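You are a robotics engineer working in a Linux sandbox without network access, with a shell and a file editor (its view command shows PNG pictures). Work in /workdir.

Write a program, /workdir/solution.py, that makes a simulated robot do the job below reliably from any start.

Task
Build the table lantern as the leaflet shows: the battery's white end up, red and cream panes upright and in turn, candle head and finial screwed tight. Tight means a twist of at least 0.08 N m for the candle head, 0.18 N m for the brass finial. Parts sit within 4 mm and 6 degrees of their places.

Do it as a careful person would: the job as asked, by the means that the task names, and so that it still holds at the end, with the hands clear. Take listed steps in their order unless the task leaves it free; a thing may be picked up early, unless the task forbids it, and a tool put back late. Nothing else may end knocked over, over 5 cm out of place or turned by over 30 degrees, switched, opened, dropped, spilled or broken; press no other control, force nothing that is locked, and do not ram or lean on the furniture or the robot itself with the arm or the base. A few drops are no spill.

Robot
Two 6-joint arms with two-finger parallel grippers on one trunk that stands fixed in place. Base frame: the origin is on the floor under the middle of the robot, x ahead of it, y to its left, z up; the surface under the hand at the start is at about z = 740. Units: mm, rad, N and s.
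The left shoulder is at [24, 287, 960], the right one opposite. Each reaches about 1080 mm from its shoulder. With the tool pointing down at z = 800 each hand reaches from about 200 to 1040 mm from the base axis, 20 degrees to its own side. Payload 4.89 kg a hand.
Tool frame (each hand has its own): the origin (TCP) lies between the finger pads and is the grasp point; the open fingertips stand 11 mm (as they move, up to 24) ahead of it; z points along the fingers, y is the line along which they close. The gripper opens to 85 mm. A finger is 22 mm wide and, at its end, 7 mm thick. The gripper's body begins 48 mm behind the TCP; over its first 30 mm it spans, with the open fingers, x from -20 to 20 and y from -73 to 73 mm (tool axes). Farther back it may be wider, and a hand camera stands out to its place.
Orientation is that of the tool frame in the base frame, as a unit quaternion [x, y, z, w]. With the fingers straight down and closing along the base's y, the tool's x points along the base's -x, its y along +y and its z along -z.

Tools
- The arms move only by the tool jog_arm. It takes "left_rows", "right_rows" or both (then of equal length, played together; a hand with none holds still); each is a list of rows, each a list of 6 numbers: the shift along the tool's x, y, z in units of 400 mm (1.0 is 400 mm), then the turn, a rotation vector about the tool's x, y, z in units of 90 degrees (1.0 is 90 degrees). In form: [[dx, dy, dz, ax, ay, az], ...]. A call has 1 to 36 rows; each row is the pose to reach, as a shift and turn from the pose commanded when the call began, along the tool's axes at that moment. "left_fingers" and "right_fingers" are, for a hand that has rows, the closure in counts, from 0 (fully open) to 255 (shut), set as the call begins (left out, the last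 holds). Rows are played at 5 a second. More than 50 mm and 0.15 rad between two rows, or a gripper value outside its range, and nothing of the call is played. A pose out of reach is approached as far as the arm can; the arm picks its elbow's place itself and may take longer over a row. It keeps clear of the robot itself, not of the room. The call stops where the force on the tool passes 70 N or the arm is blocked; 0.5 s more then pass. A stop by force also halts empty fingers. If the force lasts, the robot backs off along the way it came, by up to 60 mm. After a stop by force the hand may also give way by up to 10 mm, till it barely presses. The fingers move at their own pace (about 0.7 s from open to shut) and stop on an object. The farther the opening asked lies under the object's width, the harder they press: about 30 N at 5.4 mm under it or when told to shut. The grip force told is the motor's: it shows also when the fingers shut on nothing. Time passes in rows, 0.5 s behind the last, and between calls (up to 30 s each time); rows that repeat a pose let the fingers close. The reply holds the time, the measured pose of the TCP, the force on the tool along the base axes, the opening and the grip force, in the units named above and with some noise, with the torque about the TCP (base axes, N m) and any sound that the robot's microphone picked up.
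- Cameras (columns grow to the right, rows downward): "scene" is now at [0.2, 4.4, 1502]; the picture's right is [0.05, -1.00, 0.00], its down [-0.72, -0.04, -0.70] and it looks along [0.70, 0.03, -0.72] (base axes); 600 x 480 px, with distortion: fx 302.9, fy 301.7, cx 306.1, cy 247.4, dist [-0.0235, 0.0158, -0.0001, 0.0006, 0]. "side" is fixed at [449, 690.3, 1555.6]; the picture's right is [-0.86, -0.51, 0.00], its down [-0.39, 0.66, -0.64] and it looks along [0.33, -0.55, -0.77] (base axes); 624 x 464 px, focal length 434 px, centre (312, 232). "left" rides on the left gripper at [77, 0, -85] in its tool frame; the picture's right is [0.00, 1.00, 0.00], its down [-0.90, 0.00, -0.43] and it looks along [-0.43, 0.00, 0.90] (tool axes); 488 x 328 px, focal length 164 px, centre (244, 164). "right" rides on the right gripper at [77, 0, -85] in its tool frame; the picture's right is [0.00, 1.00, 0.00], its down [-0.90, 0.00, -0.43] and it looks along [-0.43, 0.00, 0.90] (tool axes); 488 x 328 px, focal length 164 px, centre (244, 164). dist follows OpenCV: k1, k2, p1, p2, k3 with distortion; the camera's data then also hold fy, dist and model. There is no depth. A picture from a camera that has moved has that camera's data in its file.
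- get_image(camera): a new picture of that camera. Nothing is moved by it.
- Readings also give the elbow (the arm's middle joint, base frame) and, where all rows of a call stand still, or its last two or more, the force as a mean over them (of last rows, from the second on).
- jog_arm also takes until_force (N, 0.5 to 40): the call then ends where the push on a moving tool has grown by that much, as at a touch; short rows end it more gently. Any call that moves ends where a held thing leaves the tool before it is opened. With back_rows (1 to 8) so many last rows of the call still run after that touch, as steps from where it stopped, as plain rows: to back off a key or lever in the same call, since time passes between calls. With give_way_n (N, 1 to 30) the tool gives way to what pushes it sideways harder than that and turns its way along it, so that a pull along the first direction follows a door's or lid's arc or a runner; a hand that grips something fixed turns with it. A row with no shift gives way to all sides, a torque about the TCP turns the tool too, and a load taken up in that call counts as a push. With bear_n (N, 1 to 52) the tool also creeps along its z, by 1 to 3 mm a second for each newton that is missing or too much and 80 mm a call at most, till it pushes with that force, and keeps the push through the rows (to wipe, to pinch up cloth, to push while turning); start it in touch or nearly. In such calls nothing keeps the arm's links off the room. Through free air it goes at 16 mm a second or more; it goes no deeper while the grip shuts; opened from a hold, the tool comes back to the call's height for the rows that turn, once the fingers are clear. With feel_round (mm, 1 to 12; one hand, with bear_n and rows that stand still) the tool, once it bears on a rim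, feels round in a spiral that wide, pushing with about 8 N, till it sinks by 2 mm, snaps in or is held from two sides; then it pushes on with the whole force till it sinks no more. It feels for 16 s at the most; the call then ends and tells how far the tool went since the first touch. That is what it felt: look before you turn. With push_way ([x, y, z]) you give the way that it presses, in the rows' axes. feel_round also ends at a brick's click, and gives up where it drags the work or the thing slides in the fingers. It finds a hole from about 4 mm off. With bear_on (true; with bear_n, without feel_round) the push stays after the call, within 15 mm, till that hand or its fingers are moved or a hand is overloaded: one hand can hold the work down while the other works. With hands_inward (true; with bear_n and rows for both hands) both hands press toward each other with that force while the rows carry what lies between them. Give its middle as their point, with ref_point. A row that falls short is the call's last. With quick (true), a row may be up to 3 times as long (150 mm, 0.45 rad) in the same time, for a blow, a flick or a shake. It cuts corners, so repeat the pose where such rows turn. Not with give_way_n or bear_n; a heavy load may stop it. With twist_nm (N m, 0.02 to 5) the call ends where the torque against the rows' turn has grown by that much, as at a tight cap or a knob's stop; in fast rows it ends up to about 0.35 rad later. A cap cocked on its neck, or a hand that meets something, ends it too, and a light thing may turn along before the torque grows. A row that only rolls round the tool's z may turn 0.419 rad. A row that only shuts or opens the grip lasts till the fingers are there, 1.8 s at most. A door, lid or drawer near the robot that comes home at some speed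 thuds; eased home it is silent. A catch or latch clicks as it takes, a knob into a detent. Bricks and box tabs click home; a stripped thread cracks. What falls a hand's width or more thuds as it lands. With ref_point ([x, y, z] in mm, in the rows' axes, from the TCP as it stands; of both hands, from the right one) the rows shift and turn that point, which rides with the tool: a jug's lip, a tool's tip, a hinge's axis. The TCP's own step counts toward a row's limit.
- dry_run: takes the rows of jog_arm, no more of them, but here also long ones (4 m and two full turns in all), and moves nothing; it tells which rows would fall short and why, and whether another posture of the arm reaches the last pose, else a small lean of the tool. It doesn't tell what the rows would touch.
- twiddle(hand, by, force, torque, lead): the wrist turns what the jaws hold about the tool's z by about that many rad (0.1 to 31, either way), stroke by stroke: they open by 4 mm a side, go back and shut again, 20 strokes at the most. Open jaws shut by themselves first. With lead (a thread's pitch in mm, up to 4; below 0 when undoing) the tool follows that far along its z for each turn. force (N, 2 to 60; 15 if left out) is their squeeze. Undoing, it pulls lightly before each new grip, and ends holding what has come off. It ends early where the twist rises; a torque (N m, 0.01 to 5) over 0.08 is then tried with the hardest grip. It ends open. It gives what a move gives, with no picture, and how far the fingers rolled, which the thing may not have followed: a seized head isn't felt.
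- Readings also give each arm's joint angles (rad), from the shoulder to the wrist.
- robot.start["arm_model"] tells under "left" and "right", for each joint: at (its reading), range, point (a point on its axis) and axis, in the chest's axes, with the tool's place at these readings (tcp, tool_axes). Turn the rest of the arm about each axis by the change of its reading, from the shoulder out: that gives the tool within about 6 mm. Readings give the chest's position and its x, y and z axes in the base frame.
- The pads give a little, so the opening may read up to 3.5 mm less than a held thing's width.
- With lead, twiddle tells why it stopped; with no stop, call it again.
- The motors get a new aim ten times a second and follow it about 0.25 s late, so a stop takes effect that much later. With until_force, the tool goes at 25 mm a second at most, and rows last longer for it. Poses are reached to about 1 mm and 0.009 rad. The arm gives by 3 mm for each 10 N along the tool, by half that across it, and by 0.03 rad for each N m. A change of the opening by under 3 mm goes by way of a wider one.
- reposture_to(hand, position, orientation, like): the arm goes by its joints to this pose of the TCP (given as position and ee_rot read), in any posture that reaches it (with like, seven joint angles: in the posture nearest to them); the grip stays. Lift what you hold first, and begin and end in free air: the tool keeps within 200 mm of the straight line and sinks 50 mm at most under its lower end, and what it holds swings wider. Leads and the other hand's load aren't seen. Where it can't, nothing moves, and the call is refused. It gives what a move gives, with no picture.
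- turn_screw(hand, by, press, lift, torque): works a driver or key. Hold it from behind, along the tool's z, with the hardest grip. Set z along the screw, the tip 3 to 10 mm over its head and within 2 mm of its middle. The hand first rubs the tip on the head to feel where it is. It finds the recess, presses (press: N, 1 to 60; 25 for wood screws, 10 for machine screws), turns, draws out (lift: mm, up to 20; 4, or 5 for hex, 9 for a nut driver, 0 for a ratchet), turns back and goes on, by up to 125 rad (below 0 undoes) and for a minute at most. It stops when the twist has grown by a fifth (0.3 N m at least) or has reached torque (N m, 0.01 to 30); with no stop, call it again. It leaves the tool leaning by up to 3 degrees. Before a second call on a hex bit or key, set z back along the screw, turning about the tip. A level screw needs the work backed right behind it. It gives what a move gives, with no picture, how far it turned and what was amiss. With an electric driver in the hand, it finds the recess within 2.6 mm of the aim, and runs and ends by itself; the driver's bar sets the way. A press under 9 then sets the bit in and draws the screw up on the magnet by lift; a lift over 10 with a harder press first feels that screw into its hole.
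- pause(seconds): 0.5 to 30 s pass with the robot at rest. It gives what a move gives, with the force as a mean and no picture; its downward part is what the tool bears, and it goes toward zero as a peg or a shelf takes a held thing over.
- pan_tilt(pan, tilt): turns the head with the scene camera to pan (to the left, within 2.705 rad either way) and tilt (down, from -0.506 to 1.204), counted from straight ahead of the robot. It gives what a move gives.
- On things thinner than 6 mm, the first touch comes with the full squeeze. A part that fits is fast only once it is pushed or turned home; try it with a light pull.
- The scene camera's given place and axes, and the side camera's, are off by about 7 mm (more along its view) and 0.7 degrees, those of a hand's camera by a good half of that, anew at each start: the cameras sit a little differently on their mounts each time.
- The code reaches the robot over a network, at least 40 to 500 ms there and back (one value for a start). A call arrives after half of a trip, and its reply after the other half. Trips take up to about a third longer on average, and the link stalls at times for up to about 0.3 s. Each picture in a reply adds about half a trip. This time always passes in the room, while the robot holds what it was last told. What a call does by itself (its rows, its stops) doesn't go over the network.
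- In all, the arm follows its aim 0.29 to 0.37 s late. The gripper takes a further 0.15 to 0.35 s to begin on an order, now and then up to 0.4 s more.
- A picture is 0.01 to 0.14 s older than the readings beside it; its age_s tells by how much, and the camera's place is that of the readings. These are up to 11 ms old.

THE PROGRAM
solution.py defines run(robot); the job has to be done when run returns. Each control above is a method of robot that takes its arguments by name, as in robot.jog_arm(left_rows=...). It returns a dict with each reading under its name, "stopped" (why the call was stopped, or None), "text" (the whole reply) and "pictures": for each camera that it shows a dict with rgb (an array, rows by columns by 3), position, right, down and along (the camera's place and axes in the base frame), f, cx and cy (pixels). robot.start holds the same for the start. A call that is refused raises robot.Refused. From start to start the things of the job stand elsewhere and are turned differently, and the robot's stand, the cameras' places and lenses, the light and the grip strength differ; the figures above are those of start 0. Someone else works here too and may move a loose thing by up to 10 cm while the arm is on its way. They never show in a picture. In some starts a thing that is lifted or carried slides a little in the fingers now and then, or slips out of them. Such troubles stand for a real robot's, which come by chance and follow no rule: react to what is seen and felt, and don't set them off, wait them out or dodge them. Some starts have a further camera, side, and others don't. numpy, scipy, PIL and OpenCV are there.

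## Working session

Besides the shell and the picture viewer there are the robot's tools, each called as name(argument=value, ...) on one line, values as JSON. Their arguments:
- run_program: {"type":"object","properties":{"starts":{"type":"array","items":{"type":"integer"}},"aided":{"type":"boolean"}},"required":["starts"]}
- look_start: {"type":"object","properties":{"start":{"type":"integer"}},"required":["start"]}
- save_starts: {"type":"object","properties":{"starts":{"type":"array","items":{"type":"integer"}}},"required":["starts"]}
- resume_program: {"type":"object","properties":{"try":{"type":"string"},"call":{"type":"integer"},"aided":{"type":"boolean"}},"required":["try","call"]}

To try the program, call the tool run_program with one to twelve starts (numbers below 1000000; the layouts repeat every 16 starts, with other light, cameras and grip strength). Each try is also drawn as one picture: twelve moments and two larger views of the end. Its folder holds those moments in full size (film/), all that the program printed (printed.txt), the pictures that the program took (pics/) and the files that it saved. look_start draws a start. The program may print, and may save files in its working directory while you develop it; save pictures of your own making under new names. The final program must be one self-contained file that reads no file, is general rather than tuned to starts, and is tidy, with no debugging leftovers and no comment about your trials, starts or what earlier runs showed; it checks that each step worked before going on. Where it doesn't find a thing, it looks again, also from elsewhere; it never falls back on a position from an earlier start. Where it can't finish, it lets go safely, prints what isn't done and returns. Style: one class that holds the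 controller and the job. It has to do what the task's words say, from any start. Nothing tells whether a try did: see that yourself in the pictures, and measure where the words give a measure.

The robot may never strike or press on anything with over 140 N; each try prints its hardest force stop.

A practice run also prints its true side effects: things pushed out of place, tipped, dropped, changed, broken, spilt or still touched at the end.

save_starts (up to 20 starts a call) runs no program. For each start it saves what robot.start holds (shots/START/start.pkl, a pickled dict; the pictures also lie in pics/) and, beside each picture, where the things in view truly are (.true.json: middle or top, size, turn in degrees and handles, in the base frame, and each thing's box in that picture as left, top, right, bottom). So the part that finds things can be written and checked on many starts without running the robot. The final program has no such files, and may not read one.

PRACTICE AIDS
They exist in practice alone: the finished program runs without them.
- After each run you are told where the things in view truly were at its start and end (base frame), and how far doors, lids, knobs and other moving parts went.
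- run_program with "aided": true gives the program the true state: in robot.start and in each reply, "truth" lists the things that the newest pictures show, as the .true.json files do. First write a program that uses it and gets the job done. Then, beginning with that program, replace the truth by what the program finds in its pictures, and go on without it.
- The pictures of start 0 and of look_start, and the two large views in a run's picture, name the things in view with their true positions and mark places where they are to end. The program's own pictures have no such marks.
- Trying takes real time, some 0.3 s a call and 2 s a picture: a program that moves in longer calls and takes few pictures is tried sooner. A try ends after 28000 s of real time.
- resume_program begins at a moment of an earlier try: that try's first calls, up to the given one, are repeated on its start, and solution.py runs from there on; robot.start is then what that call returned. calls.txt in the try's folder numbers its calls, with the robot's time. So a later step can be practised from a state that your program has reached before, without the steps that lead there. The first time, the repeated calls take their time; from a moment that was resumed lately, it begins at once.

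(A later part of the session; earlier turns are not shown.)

View /workdir/runs/035_start104/film.png

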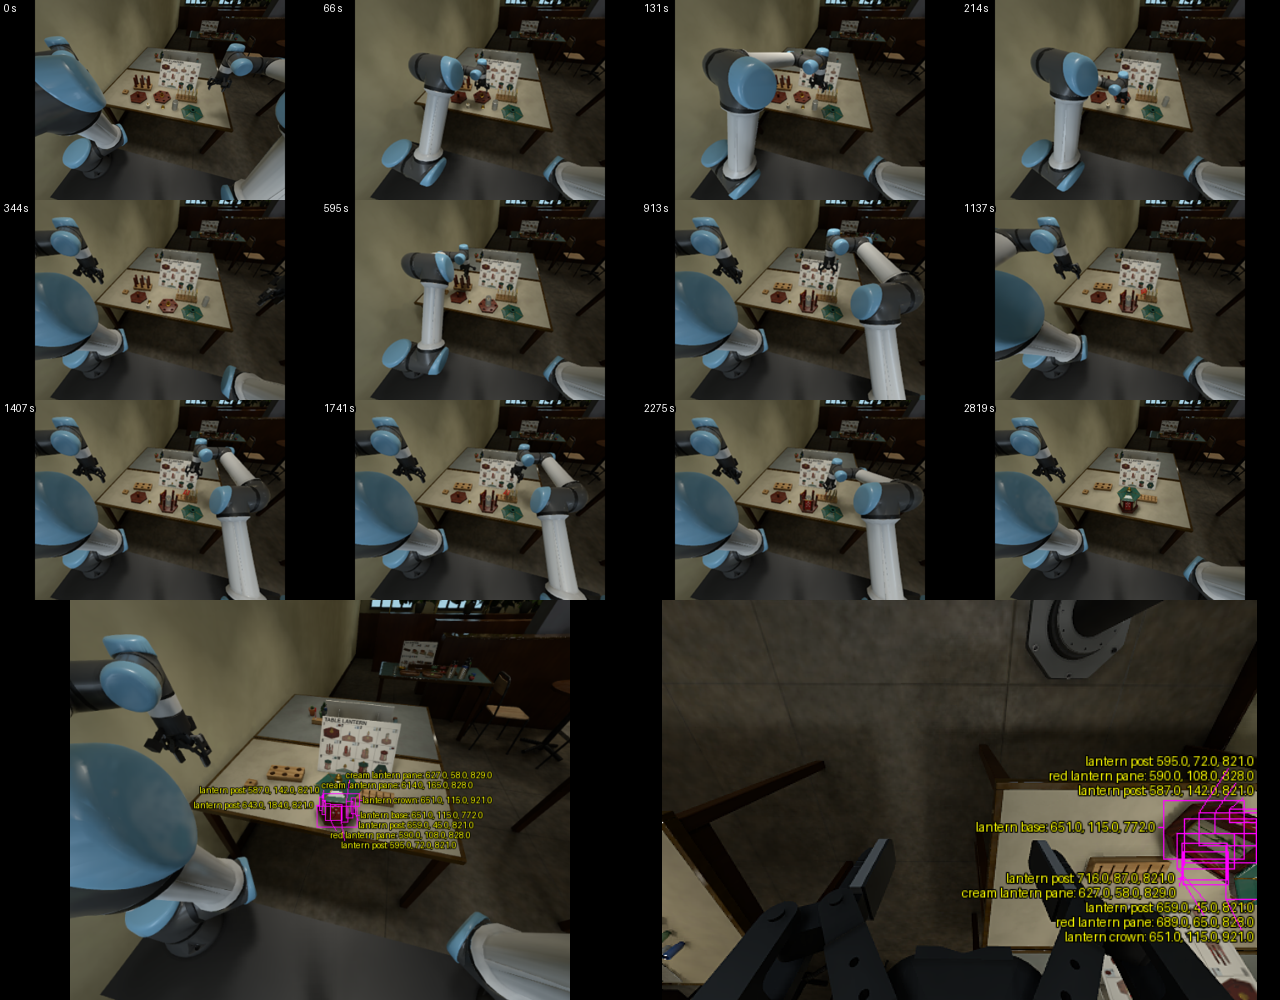

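View /workdir/runs/035_start108/film.png

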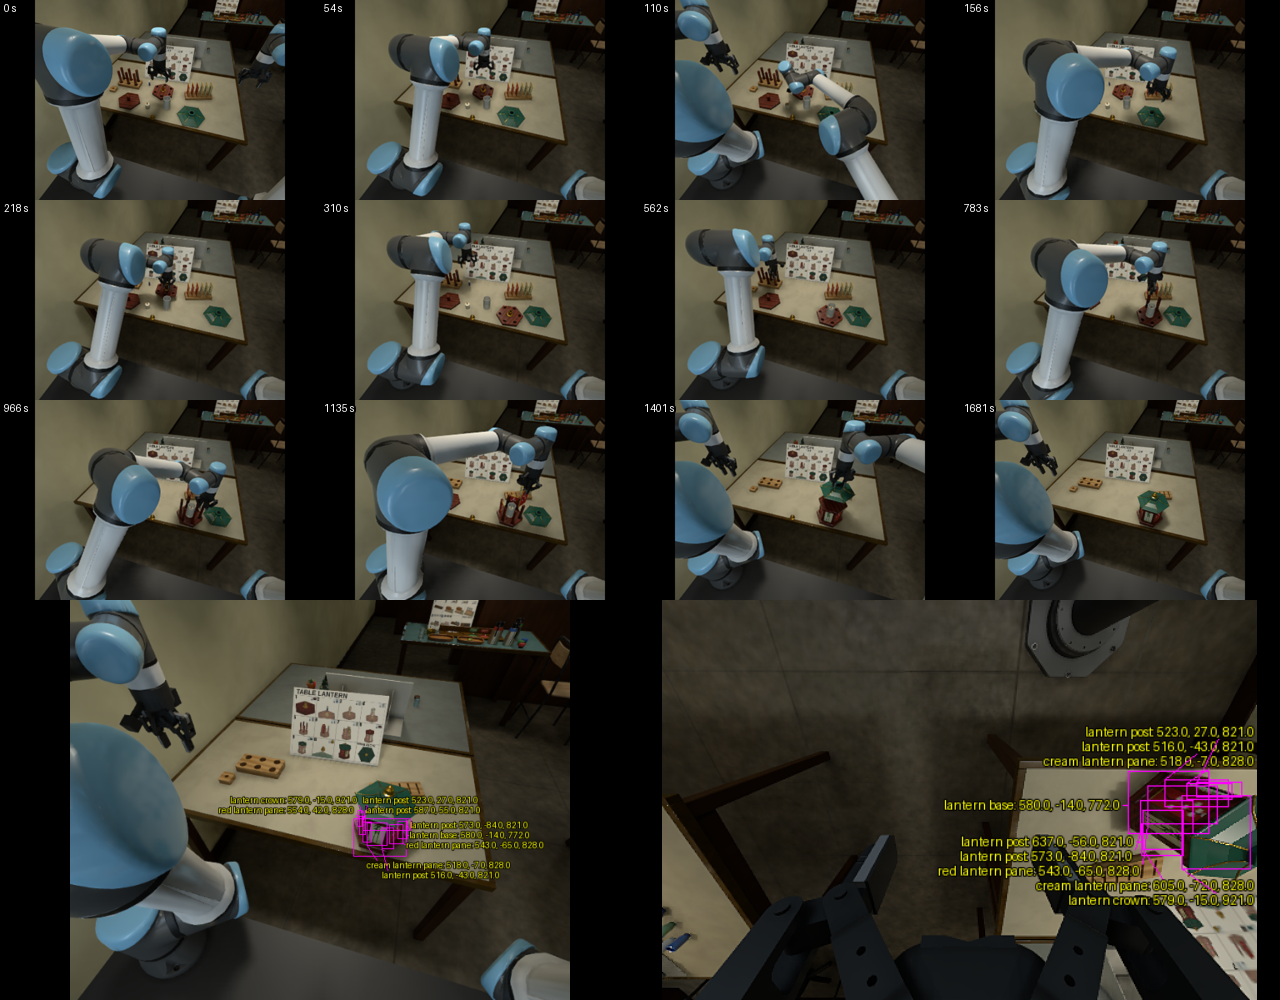

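```bash
cd /workdir && sed -n 420,830p src/c_controller.py
```

```text
        return None

    def nearer_hand(self, place):
        return min(HANDS, key=lambda hand: np.linalg.norm(place - SHOULDERS[hand]))

    def look_closely(self, part):
        """Looks at a part from above, with the hand that reaches it best."""
        hand = self.nearer_hand(part.pose[:3, 3])
        height = max(SAFE_HEIGHT, TABLE + self.shape_of(part).height + 60)
        solids, best = self.obstacles(part), None
        heading = posture(hand, part.pose @ downward()).heading
        for yaw in heading + np.array([0, 40, -40, 80, -80, 120, -120, 160, -160]):
            pose = self.reachable(hand, shift(*part.pose[:2, 3], height) @ downward(yaw))
            eye, skin = carry(pose, CAMERA_MOUNT[:3, 3]), carry(part.pose, MODELS[part.kind].skin)
            shown = 1 - np.mean(np.any([hidden(skin, eye, planes, 0) for planes in solids], axis=0))
            score = shown - abs(yaw - heading) / 2000 + min(self.room(hand, pose, 85, solids) - 20, 0)
            if best is None or score > best[0]:
                best = score, pose
        return self.look_from(hand, best[1])

    def circle(self, place, height=SAFE_HEIGHT, radius=35):
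        """Views of a place on the table from three sides."""
        hand, solids, views = self.nearer_hand(place), self.obstacles(), []
        heading = posture(hand, shift(*place) @ downward()).heading
        for yaw in heading + np.array([-115, 0, 115]):
            poses = [self.reachable(hand, shift(*place[:2], height + more) @ downward(yaw) @ shift(x=radius))
                     for more in range(0, 240, 30)]
            rooms = [min(self.room(hand, pose, 85, solids), 25) // 5 for pose in poses]
            views.append(self.look_from(hand, poses[int(np.argmax(rooms))]))
        return views

    def find(self, part):
        """Finds a standing part in the overview, looking again from elsewhere if need be."""
        for offset in SURVEY_OFFSETS:
            if any(offset):
                self.survey(offset)
            for fit in self.candidates(part, self.overview)[:3]:
                self.set_pose(part, fit.pose)
                if MODELS[part.kind].radius > 35 or self.track(part, self.look_closely(part), 5):
                    return
        raise RuntimeError(f"the {part.kind} was not found")

    def add(self, kind):
        part = self.parts[kind] = new_part(kind, np.eye(4), None)
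        if kind in RACKS:
            member = RACKS[kind].member
            for number, seat in enumerate(RACKS[kind].seats):
                self.parts[f"{member} {number}"] = new_part(member, seat, part)
        self.find(part)

    def relocate(self, part):
        """Looks for a rack or the base where it was, and then all over the table."""
        if not self.track(part, self.look_closely(part), 5):
            self.survey()
            self.find(part)

    def fit_freely(self, part, pose, views, seated=False):
        """Fits a part near any pose, or near a seat in which it may lean."""
        shape, solids = LOOSE_MODELS[part.kind], self.obstacles(part)
        roll, sway = 6 * bool(shape.period), 300 / max(shape.height, 50)
        pivot = (0, 0, 0 if seated else shape.height / 2)

        def fitted(pose, *spread):
            return fit_pose(shape, pose, views, freedom(*spread, axes=pose), solids, pivot)

        spread = np.r_[(1.5, 1.5, 0.5) if seated else (4, 4, 5), sway, sway, roll]
        fit = fitted(pose, *spread)
        for scale in (2.5, 1.8):
            other = fitted(fitted(fit.pose, *spread * scale).pose, *spread * 0.6)
            fit = max(fit, other, key=sureness)
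        if part.kind == "post":
            fit = max((fitted(fit.pose @ turn("z", angle), 1.5, 1.5, 0.5 if seated else 3, 1, 1, 10)
                       for angle in range(0, 360, 30)), key=sureness)
        return fit if seated else self.fit_resting(part, fit, views)

    def fit_resting(self, part, fit, views):
        """The fit, laid on the table unless it is better as it leans on something."""
        shape, solids = LOOSE_MODELS[part.kind], self.obstacles(part)
        rest, skin = resting(shape, fit.pose), carry(fit.pose, shape.skin)
        spread = freedom(2.5, 2.5, yaw=3 * (bool(shape.period) or not standing(rest)))
        laid = fit_pose(shape, rest, views, spread, solids, (0, 0, shape.height / 2))
        on_edge = part.kind == "pane" and abs(rest[2, 1]) < 0.5
        propped = clearance(skin, 0, solids) < 8 and skin[:, 2].min() > TABLE - 4
        margin = -0.1 if buried(shape, laid.pose, solids) > 0.05 else 0.04
        return fit if on_edge or propped and sureness(fit) > sureness(laid) + margin else laid

    def loose_fits(self, part, views, seats, hint, reach):
        """Fits of a part that may lie anyhow near a hinted pose or be in one of the seats, best first."""
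        shape, looks, solids = MODELS[part.kind], part.looks, self.obstacles(part)
        slender, place = part.kind in ("post", "pane"), middle_of(shape, hint)
        guesses = [hint] + ([] if slender else [fit.pose for fit in self.candidates(part, views)[:2]])
        if looks:
            alike = [other for other in self.others(part) if MODELS[other.kind].height > 90
                     or any(colour in looks[0][0] for colour, _, _ in MODELS[other.kind].colours)]
            masked = [without(view, alike) for view in views]
            top = GRID[self.table > 0][:, :2]
            low, high = np.clip([place[:2] - reach, place[:2] + reach], top.min(axis=0), top.max(axis=0))
            guesses += toppled_candidates(shape, looks, masked, solids, low, high)
        if part.kind in ("battery", "candle head", "finial"):
            guesses += [flipped(shape, pose) for pose in guesses]
        fits = []
        for pose, seated in [(pose, False) for pose in guesses] + [(pose, True) for pose in seats]:
            fit = self.fit_freely(part, pose, views, seated)
            colour = looks_score(looks, fit.pose[None], masked)[0] if looks else 0.5
            if looks and standing(fit.pose) and not slender:
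                colour = max(colour, colour_score(shape, fit.pose[None, :3, 3], fit.pose, masked)[0])
            fit.merit = (sureness(fit) + 0.7 * np.clip(colour, 0, 0.6)
                         + (0.1 if seated else -buried(shape, fit.pose, solids)))
            self.note("  loose", part.kind, fit, round(colour, 2), seated, round(fit.merit, 2))  # dev
            fits.append(fit)
        return sorted(fits, key=lambda fit: -fit.merit)

    def search(self, part, seats=()):
        """Finds a loose part, in whatever pose it has come to rest."""
        shape, seats = MODELS[part.kind], [*seats, part.origin.pose]
        hints, tried, offsets = [part.pose], [], SURVEY_OFFSETS[:3]
        part.pose, best = shift(*part.pose[:2, 3]), Record(merit=0.5, pose=None)

        def gap(one, other):
            return np.linalg.norm((middle_of(shape, one) - middle_of(shape, other))[:2])

        while best.merit < 0.72 and len(tried) < 7 and (hints or offsets):
            if hints:
                tried.append(hints.pop(0))
                place = middle_of(shape, tried[-1])
                views = self.circle(place, max(SAFE_HEIGHT, place[2] + shape.height / 2 + 40))
                fits = self.loose_fits(part, views, seats, tried[-1], 320)
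                fit = fits[0]
                if gap(fit.pose, tried[-1]) < 70 and fit.support > 0.55 and fit.merit > best.merit:
                    best = Record(merit=fit.merit, pose=self.top_end(part, fit.pose, views))
            else:
                self.survey(offsets.pop(0))
                fits = self.loose_fits(part, self.overview, [], tried[0], 2000)
            for fit in fits[:2]:
                if fit.merit > 0.5 + 0.3 * sum(gap(fit.pose, old) < 60 for old in tried + hints):
                    hints.append(fit.pose)
        if best.pose is None:
            raise LookupError(f"the {part.kind} was not found")
        part.pose = best.pose
        if np.linalg.norm((part.pose - part.origin.pose)[:3, 3]) < 8 and standing(part.pose):
            part.frame = part.origin.frame
        self.note("FOUND", part.kind, P(part.pose), middle_of(shape, part.pose), round(best.merit, 2), bool(part.frame))  # dev

    def top_end(self, part, pose, views):
        """The pose, turned end for end where the part's shape doesn't tell which end is the top."""
        if part.kind == "pane":
            keep = pose[2, 2] > 0 if abs(pose[2, 2]) > 0.9 else picture_is_upright(pose, views)
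        elif part.kind in ("post", "chimney"):
            toward = unit(SHOULDERS[self.nearer_hand(pose[:3, 3])] - pose[:3, 3])
            keep = pose[:3, 2] @ (toward * (1, 1, 0) + 6 * UP) > 0
        else:
            keep = True
        return pose if keep else flipped(MODELS[part.kind], pose)

    def view_base(self, hand):
        """Views of the base from all round, as far as the hand gets there, and its pose in each."""
        base, views, seen = self.parts["base"], [], []
        heading = posture(hand, base.pose @ downward()).heading
        for yaw, height, tilt in ((0, 230, 0), (-75, 200, 0), (-155, 190, 0), (-90, 110, 0), (-50, 120, 30),
                                  (0, 95, 0), (50, 120, 30), (85, 110, 0), (160, 130, 0), (80, 220, 0)):
            poses = (self.viewpoint(hand, base.pose[:3, 3] + (0, 0, 10), height + more, heading + yaw,
                                    tilt + lean) for lean in (0, 15, 30) for more in (0, 40, 80))
            pose = next((pose for pose in poses if pose is not None), None)
            if pose is not None:
                view, before = self.look_from(hand, pose), base.pose[:3, 3]
                self.track(base, view, 4)
                if np.linalg.norm(base.pose[:3, 3] - before) > 20:
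                    views, seen = [], []
                views.append(view)
                seen.append(base.pose)
        return views, seen

    def calibrate_camera(self, hand):
        """Corrects a hand camera's mounting errors. Tells whether it had views from all round."""
        base = self.parts["base"]
        for _ in range(3):
            views, poses = self.view_base(hand)
            if len(views) < 3:
                return False
            fit = calibrate(MODELS["base"], views, poses, self.obstacles(base))
            self.note("calibrated", hand, len(views), fit.error * (1, 1, 1, 1e3, 1e3, 1e3, 100), np.array([fit.worst, fit.support]))  # dev
            if fit.support > 0.75 and fit.worst > 0.5:
                self.lenses[hand].error = fit.error
                self.set_pose(base, fit.pose)
                return len(views) > 8
            self.relocate(base)
        return False

    def sort_panes(self):
        """The panes in the order in which they are set in: the three red ones, then the cream ones."""
        rack = self.parts["pane rack"]
        self.relocate(rack)
        hand = self.nearer_hand(rack.pose[:3, 3])
        views = [self.look_from(hand, shift(*carry(rack.pose, (0, side, 0))[:2], SAFE_HEIGHT) @ downward())
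                 for side in (0, -70, 70)]
        self.track(rack, views[0])

        def redness(pane):
            face, values = carry(pane.pose, sheet((-22, -8, 8, 22), range(35, 120, 10))), []
            for view in views:
                eye, pixels = camera_of(view)[:3, 3], project(view, face)
                covered = np.any([hidden(face, eye, planes, 2) for planes in self.obstacles(pane)], axis=0)
                slant = np.abs(unit(face - eye) @ pane.pose[:3, 1])
                shown = in_picture(view, pixels) & ~covered & ~behind_gripper(view, face, 3) & (slant > 0.15)
                values += list(sample(colour_maps(view)["red"], pixels[None])[0, shown])
            self.note("  redness", len(values), np.mean(values or [0.3]))  # dev
            return np.mean(values or [0.3])

        panes = self.members(rack)
        red = np.argsort(np.argsort([-redness(pane) for pane in panes])) < 3
        for pane, is_red in zip(panes, red):
            pane.looks = LOOKS["red pane" if is_red else "cream pane"]
        return [panes[k] for k in np.argsort(~red, kind="stable")]

    # ------------------------------------------------------------ picking up

    def comfort(self, hand, pose, opening, solids, rise):
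        """What a pose costs in reach, wrist roll and room, with a rise above it; inf if barred."""
        stance = posture(hand, pose)
        spare = min(stance.spare, posture(hand, shift(z=rise) @ pose).spare)
        if spare < 0 or not attainable(hand, pose) or lean_of(pose) < 100:
            return np.inf
        room = self.room(hand, pose, opening, solids)
        return np.inf if room < 1.5 else (max(0, 25 - spare) + 3 * max(0, 15 - room)
                                          + abs(stance.roll) / 30)

    def plan_grasp(self, part, starts, goals, rise, anyhow=False, yielding=None):
        """The best grasp that takes the part from one of the starts to one of the goals, or None.

        With anyhow, a part that stands is pinched like one that lies. The fingers may nudge what
        stands in a yielding rack.
        """
        solids, known, best = self.obstacles(yielding or part), {}, Record(cost=np.inf)

        def cheapest(hand, grasp, poses, rise):
            options = [(np.inf, None)]
            for pose in poses:
                key = hand, grasp.opening, ((pose @ grasp.tool).round(2) + 0.0).tobytes()
                if key not in known:
                    known[key] = self.comfort(hand, pose @ grasp.tool, grasp.opening, solids, rise)
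                options.append((known[key], pose))
                if known[key] < 3 and len(poses) > 30:
                    break
            return min(options, key=lambda option: option[0])

        def open_above(hand, grasp, pose):
            return all(self.room(hand, shift(z=height) @ pose @ grasp.tool, grasp.opening, solids) > 0
                       for height in range(30, 220, 30))

        stands = standing(starts[0]) and not anyhow
        grasps = standing_grasps(part.kind) if stands else toppled_grasps(part.kind, starts[0])
        for grasp, hand in itertools.product(sorted(grasps, key=lambda one: one.cost), HANDS):
            if grasp.cost < best.cost:
                cost, start = cheapest(hand, grasp, starts, GRIPS[part.kind].lift + 5)
                cost += grasp.cost
                if cost < best.cost:
                    cost += cheapest(hand, grasp, goals, rise)[0]
                if cost < best.cost and open_above(hand, grasp, start):
                    best = Record(**{**vars(grasp), "cost": cost}, hand=hand, start=start)
        self.note("plan", part.kind, len(starts), len(goals), best.cost < np.inf and (best.hand, P(best.tool), P(best.start @ best.tool), round(best.cost)))  # dev
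        return best if best.cost < np.inf else None

    def headroom(self, part, grasp):
        """How far above the grasp the fingers are clear of the part."""
        return top_of(part) + 26 - carry(part.pose, grasp.pinch)[2]

    def sight(self, part, view, spread):
        """Checks that the view shows the part where the hand is going, and measures it."""
        before = part.pose[:3, 3]
        if not self.track(part.frame or part, view, spread):
            raise RuntimeError(f"the {part.kind} is not where it was")
        if part.missing:
            part.frame, part.missing = None, False
            raise RuntimeError(f"the {part.kind} is not in its rack")
        if np.linalg.norm(part.pose[:3, 3] - before) > 15:
            raise RuntimeError(f"the {part.kind} has moved")

    def approach(self, part, grasp):
        """Brings the open jaws over a part, measuring it on the way."""
        hand, above, solids = grasp.hand, self.headroom(part, grasp), self.obstacles()

        def over(height):
            return self.reachable(hand, shift(z=height) @ part.pose @ grasp.tool)

        near = max(above + np.arange(0, 200, 15),
                   key=lambda height: min(self.room(hand, over(height), 85, solids), 8))
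        high = max(near + 20, SAFE_HEIGHT - over(0)[2, 3])
        self.sight(part, self.look_from(hand, over(high)), 4)
        self.glide(hand, over(near))
        self.sight(part, self.look(hand), 2)

    def pinch(self, part, grasp):
        """Lowers the jaws round a part and shuts them."""
        hand, pose = grasp.hand, part.pose @ grasp.tool
        self.set_jaws(hand, grasp.opening)
        self.settle(hand, self.reachable(hand, shift(z=self.headroom(part, grasp)) @ pose), tolerance=1.0)
        if self.feel(hand, pose, 6, 4) and self.tool(hand)[2, 3] > pose[2, 3] + 3:
            raise RuntimeError(f"the fingers met something at the {part.kind}")
        self.settle(hand, pose)
        self.set_jaws(hand, 0)
        self.note("  gripped", self.opening(hand), self.readings[hand + "_gripper_force"], self.readings[hand + "_wrist_force"])  # dev
        if not -min(grasp.slack + 1, grasp.width / 2) < self.opening(hand) - grasp.width < grasp.slack:
            raise RuntimeError(f"the {part.kind} was missed")

    def pick(self, part, grasp):
        """Takes a part up. If it slides far in the fingers, it is set back."""
        hand, lift = grasp.hand, GRIPS[part.kind].lift
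        self.approach(part, grasp)
        part.origin = Record(frame=part.frame, pose=part.pose)
        self.pinch(part, grasp)
        pose = inverse(self.tool(hand)) @ part.pose
        pose = shift(y=-carry(pose, grasp.pinch)[1]) @ pose
        self.held = Record(part=part, hand=hand, grasp=grasp, pose=pose, first=pose, width=self.opening(hand))
        part.frame = None
        self.rise(hand, lift, step=8)
        self.measure_held(self.look(hand))
        if self.slid() > self.headroom(part, grasp) / 4:
            self.lower(hand, lift + 3, 4)
            self.release()
            part.frame = part.origin.frame
            self.set_pose(part, part.origin.pose)
            raise RuntimeError(f"the {part.kind} slid in the fingers and was set back")

    def take(self, part, goals, rise):
        """Takes a part up in a grip with which it can come down on a goal from the rise above it."""
        for _ in range(6):
            ready = standing(part.pose) or part.kind == "pane"
            final = goals if standing(part.pose) else [shift(z=EDGE_GRIP_GAP) @ goal for goal in goals]
            grasp = ready and self.plan_grasp(part, [part.pose], final, rise)
            if not grasp and part.kind == "pane" and part.frame:
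                grasp = self.plan_grasp(part, [part.pose], final, rise, yielding=part.frame)
            if grasp:
                self.pick(part, grasp)
                if not part.origin.frame:
                    self.skim(goals[0][:3, 3])
                return
            self.rearrange(part, final, rise)
        raise RuntimeError(f"no hand can take the {part.kind} to its place")

    def rearrange(self, part, final, rise):
        """Stands a part on a free spot or, failing that, lays it so that it can be stood up."""
        shape, grasp = MODELS[part.kind], None
        goals = self.free_places(part, self.nearer_hand(part.pose[:3, 3]))
        if part.kind != "pane":
            final, rise = goals, 20
            grasp = self.plan_grasp(part, [part.pose], goals, rise)
            if not grasp and standing(part.pose):
                grasp = self.plan_grasp(part, [part.pose], goals, rise, anyhow=True)
        if not grasp:
            flat, solids = lying(shape, part.pose), self.obstacles(part)
            flat = shift(*-middle_of(shape, flat)[:2], -TABLE) @ flat
            starts = [goal @ flat for goal in goals]
            starts = [pose for pose in starts if clearance(carry(pose, shape.skin), 0, solids) > 12
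                      and on_grid(self.table, carry(pose, shape.skin)).min() > 10]
            after = starts and self.plan_grasp(part, starts, final, rise)
            goals = [after.start] if after else []
            grasp = self.plan_grasp(part, [part.pose], goals, 20, anyhow=True)
        if grasp:
            self.pick(part, grasp)
            self.put_down(goals)
        elif standing(part.pose):
            raise LookupError(f"no hand can take the {part.kind} as it stands")
        else:
            self.drag(part)
        self.search(part)

    def plan_drag(self, part):
        """A hand, its pose with the shut fingertips on a part, and a way that draws the part clear."""
        shape, solids = MODELS[part.kind], self.obstacles(part)
        skin, middle = carry(part.pose, shape.skin), middle_of(shape, part.pose)
        flat, hand = carry(lying(shape, part.pose), shape.skin), self.nearer_hand(middle)
        tight, ways = min(clearance(skin, 0, solids), 3) - 1.5, []
        for way in np.concatenate([ring(16, length, 0) for length in (40, 80, 120)]):
            swept = np.concatenate([skin + way * share for share in np.linspace(0.1, 1, 10)])
            if clearance(swept, 0, solids) > tight and on_grid(self.table, flat + way).min() > 15:
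                far = np.linalg.norm((middle + way - SHOULDERS[hand])[:2])
                ways.append((0.05 * np.linalg.norm(way) + 0.15 * max(far - 660, 0)
                             - min(clearance(flat + way, 0, solids), 50), way))
        best = Record(cost=np.inf)
        spots = carry(part.pose, sheet((0, -18, 18) if part.kind == "pane" else (0,),
                                       shape.height * np.array([0.5, 0.3, 0.7, 0.1, 0.9])))
        for (cost, way), spot in itertools.product(sorted(ways, key=lambda entry: entry[0])[:8], spots):
            top = skin[np.linalg.norm((skin - spot)[:, :2], axis=1) < 12, 2].max()
            cost += 0.5 * (top - TABLE) + 0.1 * np.linalg.norm(spot - middle - 30 * unit(way))
            for tilt, yaw in itertools.product((0, 25), range(0, 360, 30)):
                if cost + tilt / 2 < best.cost:
                    pose = shift(*spot[:2], top + 2) @ downward(yaw, tilt) @ shift(z=-fingertips(0))
                    effort = max(self.comfort(hand, shift(*way * share) @ pose, 0, solids, 30)
                                 for share in (0, 0.33, 0.67, 1))
                    if cost + tilt / 2 + effort / 2 < best.cost:
                        best = Record(cost=cost + tilt / 2 + effort / 2, hand=hand, pose=pose, way=way)
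        if best.cost == np.inf:
            raise LookupError(f"no hand can take the {part.kind} as it lies")
        self.note("plan drag", hand, P(best.pose), best.way, round(best.cost))  # dev
        return best

    def drag(self, part):
        """Draws a part that lies too close to something into the open, under the shut fingertips."""
        plan = self.plan_drag(part)
        hand, above = plan.hand, top_of(part) + 50 - plan.pose[2, 3]
        lookout = shift(z=max(above, SAFE_HEIGHT - plan.pose[2, 3])) @ plan.pose
        self.sight(part, self.look_from(hand, lookout), 2)
        self.set_jaws(hand, 0)
        self.settle(hand, shift(z=above) @ plan.pose)
        if not self.feel(hand, shift(z=3) @ plan.pose, 3, 4):
            self.lower(hand, 20, 3, step=1.2)
        self.note("  pressed", P(self.aim[hand]), self.readings[hand + "_wrist_force"])  # dev
        for _ in range(int(np.linalg.norm(plan.way) / 39)):
            poses = [shift(*unit(plan.way) * step) @ self.aim[hand] for step in range(0, 41, 4)]
            self.play(hand, poses, bear_n=4)
            self.aim[hand] = self.tool(hand)
```

```bash
cd /workdir && sed -n 830,1219p src/c_controller.py; cat src/run.py
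```

```text
            self.aim[hand] = self.tool(hand)
            self.note("  dragged", P(self.aim[hand]), self.readings[hand + "_wrist_force"])  # dev
        self.rise(hand, above)
        part.pose = shift(*plan.way) @ part.pose

    def backdrop(self, tool):
        """The share of the held part's lower edges that the camera sees against the bare table."""
        shape = MODELS[self.held.part.kind]
        points = carry(tool @ self.held.pose, shape.skin[shape.skin[:, 2] < 20][::3])
        eye = carry(tool, CAMERA_MOUNT[:3, 3])
        behind = eye + (points - eye) * (eye[2] - TABLE - 1) / np.maximum(eye[2] - points[:, 2:], 1)
        covered = [hidden(behind, eye, planes, 6) for planes in self.obstacles()]
        return np.mean((on_grid(self.table, behind) > 0) & ~np.any(covered, axis=0))

    def measure_held(self, view):
        """Measures the upright part in the fingers: it may have slid down in them, or swung."""
        held, solids = self.held, self.obstacles()
        shape, pose = MODELS[held.part.kind], view.tool @ held.pose
        if not standing(pose):
            return
        slides = np.arange(-2.25, 36, 0.75)
        scores = [height_support(shape, shift(z=-slide) @ pose, view, solids) + 0.12 * (abs(slide) < 2)
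                  for slide in slides]
        slide = slides[np.argmax(scores)] * (max(scores) > 0.5)
        pinch, yaw = held.grasp.pinch, 0.4 * bool(shape.period)
        still = freedom(0.25, 0.25, 0.5, 0.12, 0.08, yaw, axes=view.tool)
        swung = freedom(1.5, 0.3, 1.5, 0.3, 3, yaw, axes=view.tool)
        clear = held.grasp.width > 5 and (shape.radius > 50 or self.backdrop(view.tool) > 0.8)
        fits = [fit_pose(shape, shift(z=-slide) @ pose, [view], spread, solids, pinch, spread is swung)
                for spread in ((still, swung) if clear else (still,))]
        fit = fits[int(np.argmax([fit.support - 0.08 * k for k, fit in enumerate(fits)]))]
        change = inverse(view.tool) @ fit.pose  # dev
        self.note("  in hand", slide, round(max(scores), 2), np.array([one.support for one in fits]), "pinch", carry(change, pinch) - carry(held.first, pinch), "foot", change[:3, 3] - held.first[:3, 3], np.degrees(rotvec_of(change @ inverse(held.first))))  # dev
        if fit.support > 0.4:
            held.pose = inverse(view.tool) @ fit.pose
            self.set_pose(held.part, fit.pose)

    def slid(self):
        """How far the held part has slid in the fingers."""
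        held = self.held
        return (carry(held.pose, held.grasp.pinch) - carry(held.first, held.grasp.pinch))[2]

    # ------------------------------------------------------------ setting down

    def like_poses(self, kind, pose):
        return [pose @ turn("z", yaw) for yaw in np.arange(0, 360, MODELS[kind].period or 15)]

    def best_goal(self, goals, rise):
        """Of the goals, the one that suits the hand as it holds the part."""
        held, solids = self.held, self.obstacles()
        hand, self.held = held.hand, None
        costs = [min(self.comfort(hand, tool, held.grasp.opening, solids, rise), 500)
                 - min(posture(hand, tool).spare, 0) + abs(wrap(yaw_of(tool) - yaw_of(self.aim[hand]))) / 60
                 for tool in np.array(goals) @ inverse(held.pose)]
        self.held = held
        return goals[int(np.argmin(costs))]

    def release(self):
        """Opens the jaws and lifts them clear of the part."""
        held, self.held = self.held, None
        self.set_jaws(held.hand, held.grasp.opening)
        self.rise(held.hand, self.headroom(held.part, held.grasp) + 6)

    def touch_down(self, goals):
        """Lowers the held part until it rests on the table at one of the goals, and gives that."""
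        held, goal = self.held, self.best_goal(goals, 20)
        self.travel(held.hand, shift(z=30) @ goal @ inverse(held.pose))
        self.measure_held(self.look(held.hand))
        tool = goal @ inverse(held.pose)
        if not self.feel(held.hand, shift(z=5) @ tool, 4, 3):
            self.lower(held.hand, 40, 3, step=1.2)
        self.note("  put down", P(held.part.pose), self.readings[held.hand + "_wrist_force"])  # dev
        self.set_pose(held.part, resting(MODELS[held.part.kind], held.part.pose))
        return goal

    def put_down(self, goals):
        part = self.held.part
        self.touch_down(goals)
        rest = part.pose
        self.release()
        self.set_pose(part, rest)

    def put_aside(self):
        if self.held:
            self.put_down(self.free_places(self.held.part, self.held.hand))

    def regrip(self):
        """Rests the held pane on the table between loosened jaws, which undoes a slide or a swing."""
        held, hand = self.held, self.held.hand
        self.touch_down(self.free_places(held.part, hand))
        rest, self.held = held.part.pose, None
        self.set_jaws(hand, held.width + 5)
        self.feel(hand, upright(*rest[:3, 3], yaw_of(rest)) @ held.grasp.tool, 6, 3)
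        self.set_jaws(hand, 0)
        held.pose = held.first = inverse(held.grasp.tool)
        self.held = held
        self.rise(hand, 15, step=8)
        view = self.look(hand)
        fit = fit_pose(MODELS["pane"], held.part.pose, [view], freedom(4, 0.2, axes=held.part.pose))
        self.note("  regripped", fit, (inverse(held.part.pose) @ fit.pose)[:3, 3])  # dev
        held.pose = inverse(view.tool) @ fit.pose

    def step_aside(self):
        """Takes the held part beside the base, to where the camera sees both of them well."""
        hand, solids = self.held.hand, self.obstacles()
        places = [self.reachable(hand, shift(*offset) @ self.aim[hand])
                  for radius in (130, 180) for offset in ring(12, radius, 20)]
        places = [pose for pose in places if self.room(hand, pose, self.opening(hand), solids) > 15]

        def merit(pose):
            beside = carry(inverse(pose), self.parts["base"].pose[:3, 3])
            return self.backdrop(pose) + abs(beside[1]) / 600

        if places:
            self.travel(hand, max(places, key=merit))
            self.take_stock(hand)

    def take_stock(self, hand, spread=2.0):
        """Measures the base and the held part. Tells whether the base is in sight and at its place."""
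        view, base = self.look(hand), self.parts["base"]
        before = base.pose[:3, 3]
        shown = self.track(base, view, spread)
        self.measure_held(view)
        return shown and np.linalg.norm(base.pose[:3, 3] - before) < 10

    def set_in(self, seat):
        """Lowers the held part on its seat, trying round about if it meets a rim; gives the seat."""
        base, held = self.parts["base"], self.held
        hand, kind, rule = held.hand, held.part.kind, SEATS[held.part.kind]
        rise, gap = rule.entry - seat[2, 3], EDGE_GRIP_GAP * (held.grasp.width != GRIPS[kind].width)
        goals = self.like_poses(kind, base.pose @ seat @ shift(z=gap))
        seat = inverse(base.pose) @ self.best_goal(goals, rise + 12 - gap) @ shift(z=-gap)

        def tool_over(x, y, height):
            return base.pose @ seat @ shift(x, y, height) @ inverse(held.pose)

        def height_left():
            return held.part.pose[2, 3] - TABLE - seat[2, 3]

        for attempt, (x, y) in enumerate(PROBES):
            force = rule.force * (1 + attempt / 12)
            if (x, y) == (0, 0):
                if attempt and held.grasp.width < 5:
                    self.regrip()
                elif attempt:
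                    self.step_aside()
                for _ in range(3):
                    self.travel(hand, tool_over(0, 0, rise + 32))
                    if self.take_stock(hand):
                        break
            touched = self.feel(hand, tool_over(x, y, rise + 2), 4, 4)
            if not touched:
                self.settle(hand, tool_over(x, y, rise + 2), held.pose[:3, 3])
                first = (inverse(base.pose @ seat) @ held.part.pose)[:3, 3]  # dev
                touched = rise > 20 and self.lower(hand, 9, force, step=1.3)
            if not touched:
                touched = self.lower(hand, height_left() - (gap or -8), force, step=2.5 if rise < 30 else 4)
            self.take_stock(hand, 1)
            self.note("DOWN", kind, attempt, touched, locals().get("first"), (inverse(base.pose @ seat) @ held.part.pose)[:3, 3])  # dev
            if height_left() < rule.short and (touched or kind == "pane"):
                return seat
            self.rise(hand, max(rise - height_left(), 0) + 8, step=8)
        raise RuntimeError(f"the {kind} does not go into its place")

    def screw(self):
        """Turns the held part until it is tight, and lets it go."""
        held, slid, self.held = self.held, self.slid(), None
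        hand, rule = held.hand, SEATS[held.part.kind]
        if slid > 2:
            self.set_jaws(hand, held.grasp.width + 10)
            self.lower(hand, slid, 4)
        for _ in range(5):
            reply = self.call("twiddle", hand=hand, by=25, force=15, torque=rule.twist, lead=rule.lead)
            self.aim[hand], held.part.tight = self.tool(hand), "torque asked for" in reply["text"]
            self.note("  twiddle", self.aim[hand][:3, 3] - self.parts["base"].pose[:3, 3])  # dev
            if held.part.tight:
                break
        self.set_jaws(hand, held.grasp.opening)
        self.rise(hand, self.headroom(held.part, held.grasp) + 6)
        if not held.part.tight:
            raise RuntimeError(f"the {held.part.kind} does not get tight")

    def press_home(self, pane):
        """Presses on a pane that was let go above its seat, and feels whether it has gone down."""
        top = carry(pane.pose, UP * MODELS["pane"].height)
        hand, pose = self.nearer_hand(top), shift(*top + UP * fingertips(0))
        pose = pose @ downward(posture(hand, pose @ downward()).heading)
        self.travel(hand, shift(z=65) @ pose)
        self.set_jaws(hand, 0)
        self.settle(hand, shift(z=50) @ pose)
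        self.feel(hand, pose, 8, 3)
        short = self.tool(hand)[2, 3] - pose[2, 3]
        self.note("  pressed home", short, self.readings[hand + "_wrist_force"])  # dev
        self.rise(hand, 65 - short)
        if short > 3.5:
            pane.pose = shift(z=short) @ pane.pose
            raise RuntimeError("the pane sticks above its seat")

    def seat_of(self, part, seat):
        """The like pose of the seat that the part is in, or None if it isn't there."""
        shape, base = MODELS[part.kind], self.parts["base"]
        poses = self.like_poses(part.kind, seat) if shape.period else [seat]
        points = shape.skin if shape.period else sheet([0], (0, shape.height))
        return next((pose for pose in poses if np.abs(carry(base.pose @ pose, points)
                                                      - carry(part.pose, points)).max() < 3.5), None)

    def check_seated(self, hand, part):
        """Checks that the hand's camera shows the part where it has just been set in."""
        base, screwed, view = self.parts["base"], bool(SEATS[part.kind].twist), self.look(hand)
        part.frame = base
        self.track(base, view, 5 if screwed else 2)
        part.frame, play = None, 1.5 if screwed else 0.7
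        fit = fit_pose(MODELS[part.kind], part.pose, [view], freedom(play, play, 1, 0.3, 0.3, 1),
                       self.obstacles(part))
        self.note("SEATED", part.kind, fit, fit.pose[:3, 3] - part.pose[:3, 3])  # dev
        if fit.support < (0.5 if screwed else 0.68):
            raise RuntimeError(f"the {part.kind} is not seen in its place")

    def install(self, part, seat):
        """Takes a part to its seat on the base, unless it is there already."""
        base, rule = self.parts["base"], SEATS[part.kind]
        if self.held or self.seat_of(part, seat) is None or rule.twist and not part.tight:
            if not self.held:
                self.take(part, self.like_poses(part.kind, base.pose @ seat), rule.entry - seat[2, 3] + 12)
            hand, seat = self.held.hand, self.set_in(seat)
            short = part.pose[2, 3] - TABLE - seat[2, 3]
            if rule.twist:
                self.screw()
            else:
                self.release()
            part.pose = base.pose @ seat
            self.check_seated(hand, part)
            if part.kind == "pane" and short > 3.5:
                self.press_home(part)
        part.frame, part.pose = base, base.pose @ self.seat_of(part, seat)

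    def square_up(self):
        """Measures the roof against the base, and turns it back if tightening has twisted the posts."""
        base, roof = self.parts["base"], self.parts["roof"]
        seat = inverse(base.pose) @ roof.pose
        for attempt in range(3):
            views = self.circle(base.pose[:3, 3], TABLE + 290, 110)
            lower, upper = (fit_pose(MODELS[part.kind], part.pose, views, freedom(2, 2, yaw=2.5),
                                     [planes for other in self.parts.values() if other is not part
                                      for planes in carried_planes(MODELS[other.kind], other.pose)])
                            for part in (base, roof))
            self.set_pose(base, lower.pose)
            error = inverse(base.pose @ seat) @ upper.pose
            self.note("SQUARE", lower, upper, P(error))  # dev
            turned, shifted = abs(yaw_of(error)), np.hypot(*error[:2, 3])
            if max(turned, shifted) < 2.5 or attempt == 2 and turned < 6 and shifted < 4:
                return
            twisted = Record(kind="roof", pose=upper.pose)
            grasp = self.plan_grasp(roof, [upper.pose], [roof.pose], 5)
            self.travel(grasp.hand, shift(z=70) @ upper.pose @ grasp.tool)
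            self.pinch(twisted, grasp)
            self.feel(grasp.hand, roof.pose @ grasp.tool, 12, 1)
            self.set_jaws(grasp.hand, grasp.opening)
            self.rise(grasp.hand, 70)
        raise RuntimeError("the roof does not sit square above the base")

    # ------------------------------------------------------------ the site

    def move(self, part, place):
        """Stands a part at another place on the table."""
        goals = self.like_poses(part.kind, place)
        if not self.held:
            self.take(part, goals, 20)
        hand = self.held.hand
        self.put_down(goals)
        self.sight(part, self.look(hand), 3)

    def make_site(self):
        """Clears a place that both arms reach well, and stands the base there."""
        base = self.parts["base"]
        needs = {"battery": 125, "candle head": 132, "chimney": 140, "finial": 158, "roof": 210}
        loose = [self.parts[kind] for kind in needs]
        left, right = (away(SHOULDERS[hand]) for hand in HANDS)
        cost = (1.5 * np.maximum(left - 750, 0) + 0.8 * np.maximum(right - 775, 0)
                + 0.02 * away(base.pose[:3, 3]) + 22 * (away(base.pose[:3, 3]) > 4))
        for part in loose:
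            cost += (away(part.pose[:3, 3]) < needs[part.kind]) * (70 if part.kind == "roof" else 25)
        cost += 5 * np.maximum(108 - self.free_table(base, *loose), 0)
        cost += 5 * np.maximum(200 - away(self.parts["crown"].pose[:3, 3]), 0)
        site = GRID.reshape(-1, 3)[cost.argmin()]
        self.note("site", site, cost.min(), on_grid(left, site), on_grid(right, site))  # dev
        for part in loose:
            if np.linalg.norm(part.pose[:2, 3] - site[:2]) < needs[part.kind]:
                room = self.free_table(part) - MODELS[part.kind].radius
                cost = (away(part.pose[:3, 3]) + 8 * np.maximum(45 - room, 0) + 50 * np.maximum(10 - room, 0)
                        + 20 * np.maximum(needs[part.kind] + 20 - away(site), 0)
                        + 5 * np.maximum(np.minimum(left, right) - 800, 0))
                place = upright(*GRID.reshape(-1, 3)[cost.argmin()], yaw_of(part.pose))
                self.note("park", part.kind, place[:3, 3], cost.min())  # dev
                self.persist(self.move, part, place)
        if np.linalg.norm(base.pose[:2, 3] - site[:2]) > 4:
            toward = site - SHOULDERS["right"]
            self.persist(self.move, base, upright(*site, np.degrees(np.arctan2(toward[1], toward[0]))))

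    # ------------------------------------------------------------ mishaps

    def persist(self, step, part, place):
        """Does a step with a part. After a mishap it takes stock and begins the step anew."""
        for attempt in range(ATTEMPTS):
            try:
                if attempt:
                    self.recover(part, [self.parts["base"].pose @ place] if step == self.install else [])
                return step(part, place)
            except RuntimeError as mishap:
                print(f"{mishap}; looking again")
                self.mark(f"mishap {self.calls}")  # dev
        raise RuntimeError(f"the {part.kind} could not be handled")

    def withdraw(self):
        """Opens the empty jaws that are down at the work, and lifts them clear."""
        for hand in HANDS:
            if not self.loaded(hand) and self.opening(hand) < 80:
                self.set_jaws(hand, self.opening(hand) + 14)
            if self.aim[hand][2, 3] < SAFE_HEIGHT + 100:
                height = max(SAFE_HEIGHT - self.aim[hand][2, 3], 40)
                self.glide(hand, self.reachable(hand, shift(z=height) @ self.aim[hand]), step=15)

    def recover(self, part, seats):
        """Finds out where a part is after a mishap. One that is still held is put down first."""
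        if self.held and standing(part.pose) and part.kind != "pane":
            self.put_aside()
        self.withdraw()
        if self.breakage:
            raise LookupError(f"the {part.kind} fell with a crash")
        if part.frame:
            self.relocate(part.frame)
        elif not self.held:
            self.search(part, seats)

    # ------------------------------------------------------------ the whole job

    def prepare(self):
        for hand in HANDS:
            self.rise(hand, max(1120 - self.aim[hand][2, 3], 0), step=40)
        self.survey()
        for kind in ("base", "leaflet", "post rack", "pane rack", "crown", "roof", "block"):
            self.add(kind)
        rough = [hand for hand in HANDS if not self.calibrate_camera(hand)]
        for kind in ("chimney", "candle head", "finial", "battery"):
            self.add(kind)
        self.mark("found")  # dev
        self.make_site()
        for hand in rough:
            self.calibrate_camera(hand)

    def build(self):
        """Sets the parts in, in the leaflet's order."""
        for kind, height in (("battery", 32.5), ("candle head", 54.3), ("chimney", 26)):
            self.persist(self.install, self.parts[kind], shift(z=height))
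        for number, seat in enumerate(POST_SEATS):
            self.persist(self.install, self.parts[f"post {number}"], seat)
        for pane, seat in zip(self.sort_panes(), PANE_SEATS[::2] + PANE_SEATS[1::2]):
            self.persist(self.install, pane, seat)
        for kind, height in (("crown", 142), ("roof", 160), ("finial", 206)):
            self.persist(self.install, self.parts[kind], shift(z=height))
        self.square_up()

    def let_go(self):
        """Lowers what is still held until it meets something, and leaves it there."""
        if self.held:
            self.lower(self.held.hand, self.held.part.pose[2, 3] - TABLE + 80, 3)
            self.release()

    def finish(self):
        """Puts down whatever is still held, and takes both hands clear."""
        parking = [functools.partial(self.park, hand) for hand in HANDS]
        for step in (self.put_aside, self.let_go, self.withdraw, *parking):
            try:
                step()
            except (RuntimeError, self.robot.Refused) as trouble:
                print(f"While taking the hands clear, {trouble}.")

    def work(self):
        try:
            self.prepare()
            self.build()
            print("The lantern is built.")
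        except (RuntimeError, LookupError, self.robot.Refused) as trouble:
            self.note("TROUBLE", traceback.format_exc())  # dev
            fitted = [part.kind for part in self.parts.values() if part.frame and part.frame.kind == "base"]
            missing = [f"{count - fitted.count(kind)} x {kind}" for kind, count in CONTENTS.items()
                       if fitted.count(kind) < count]
            print(f"Not finished: {trouble}. Not set in: {', '.join(missing) or 'nothing'}.")
        finally:
            self.finish()


def run(robot):
    LanternBuilder(robot).work()
```

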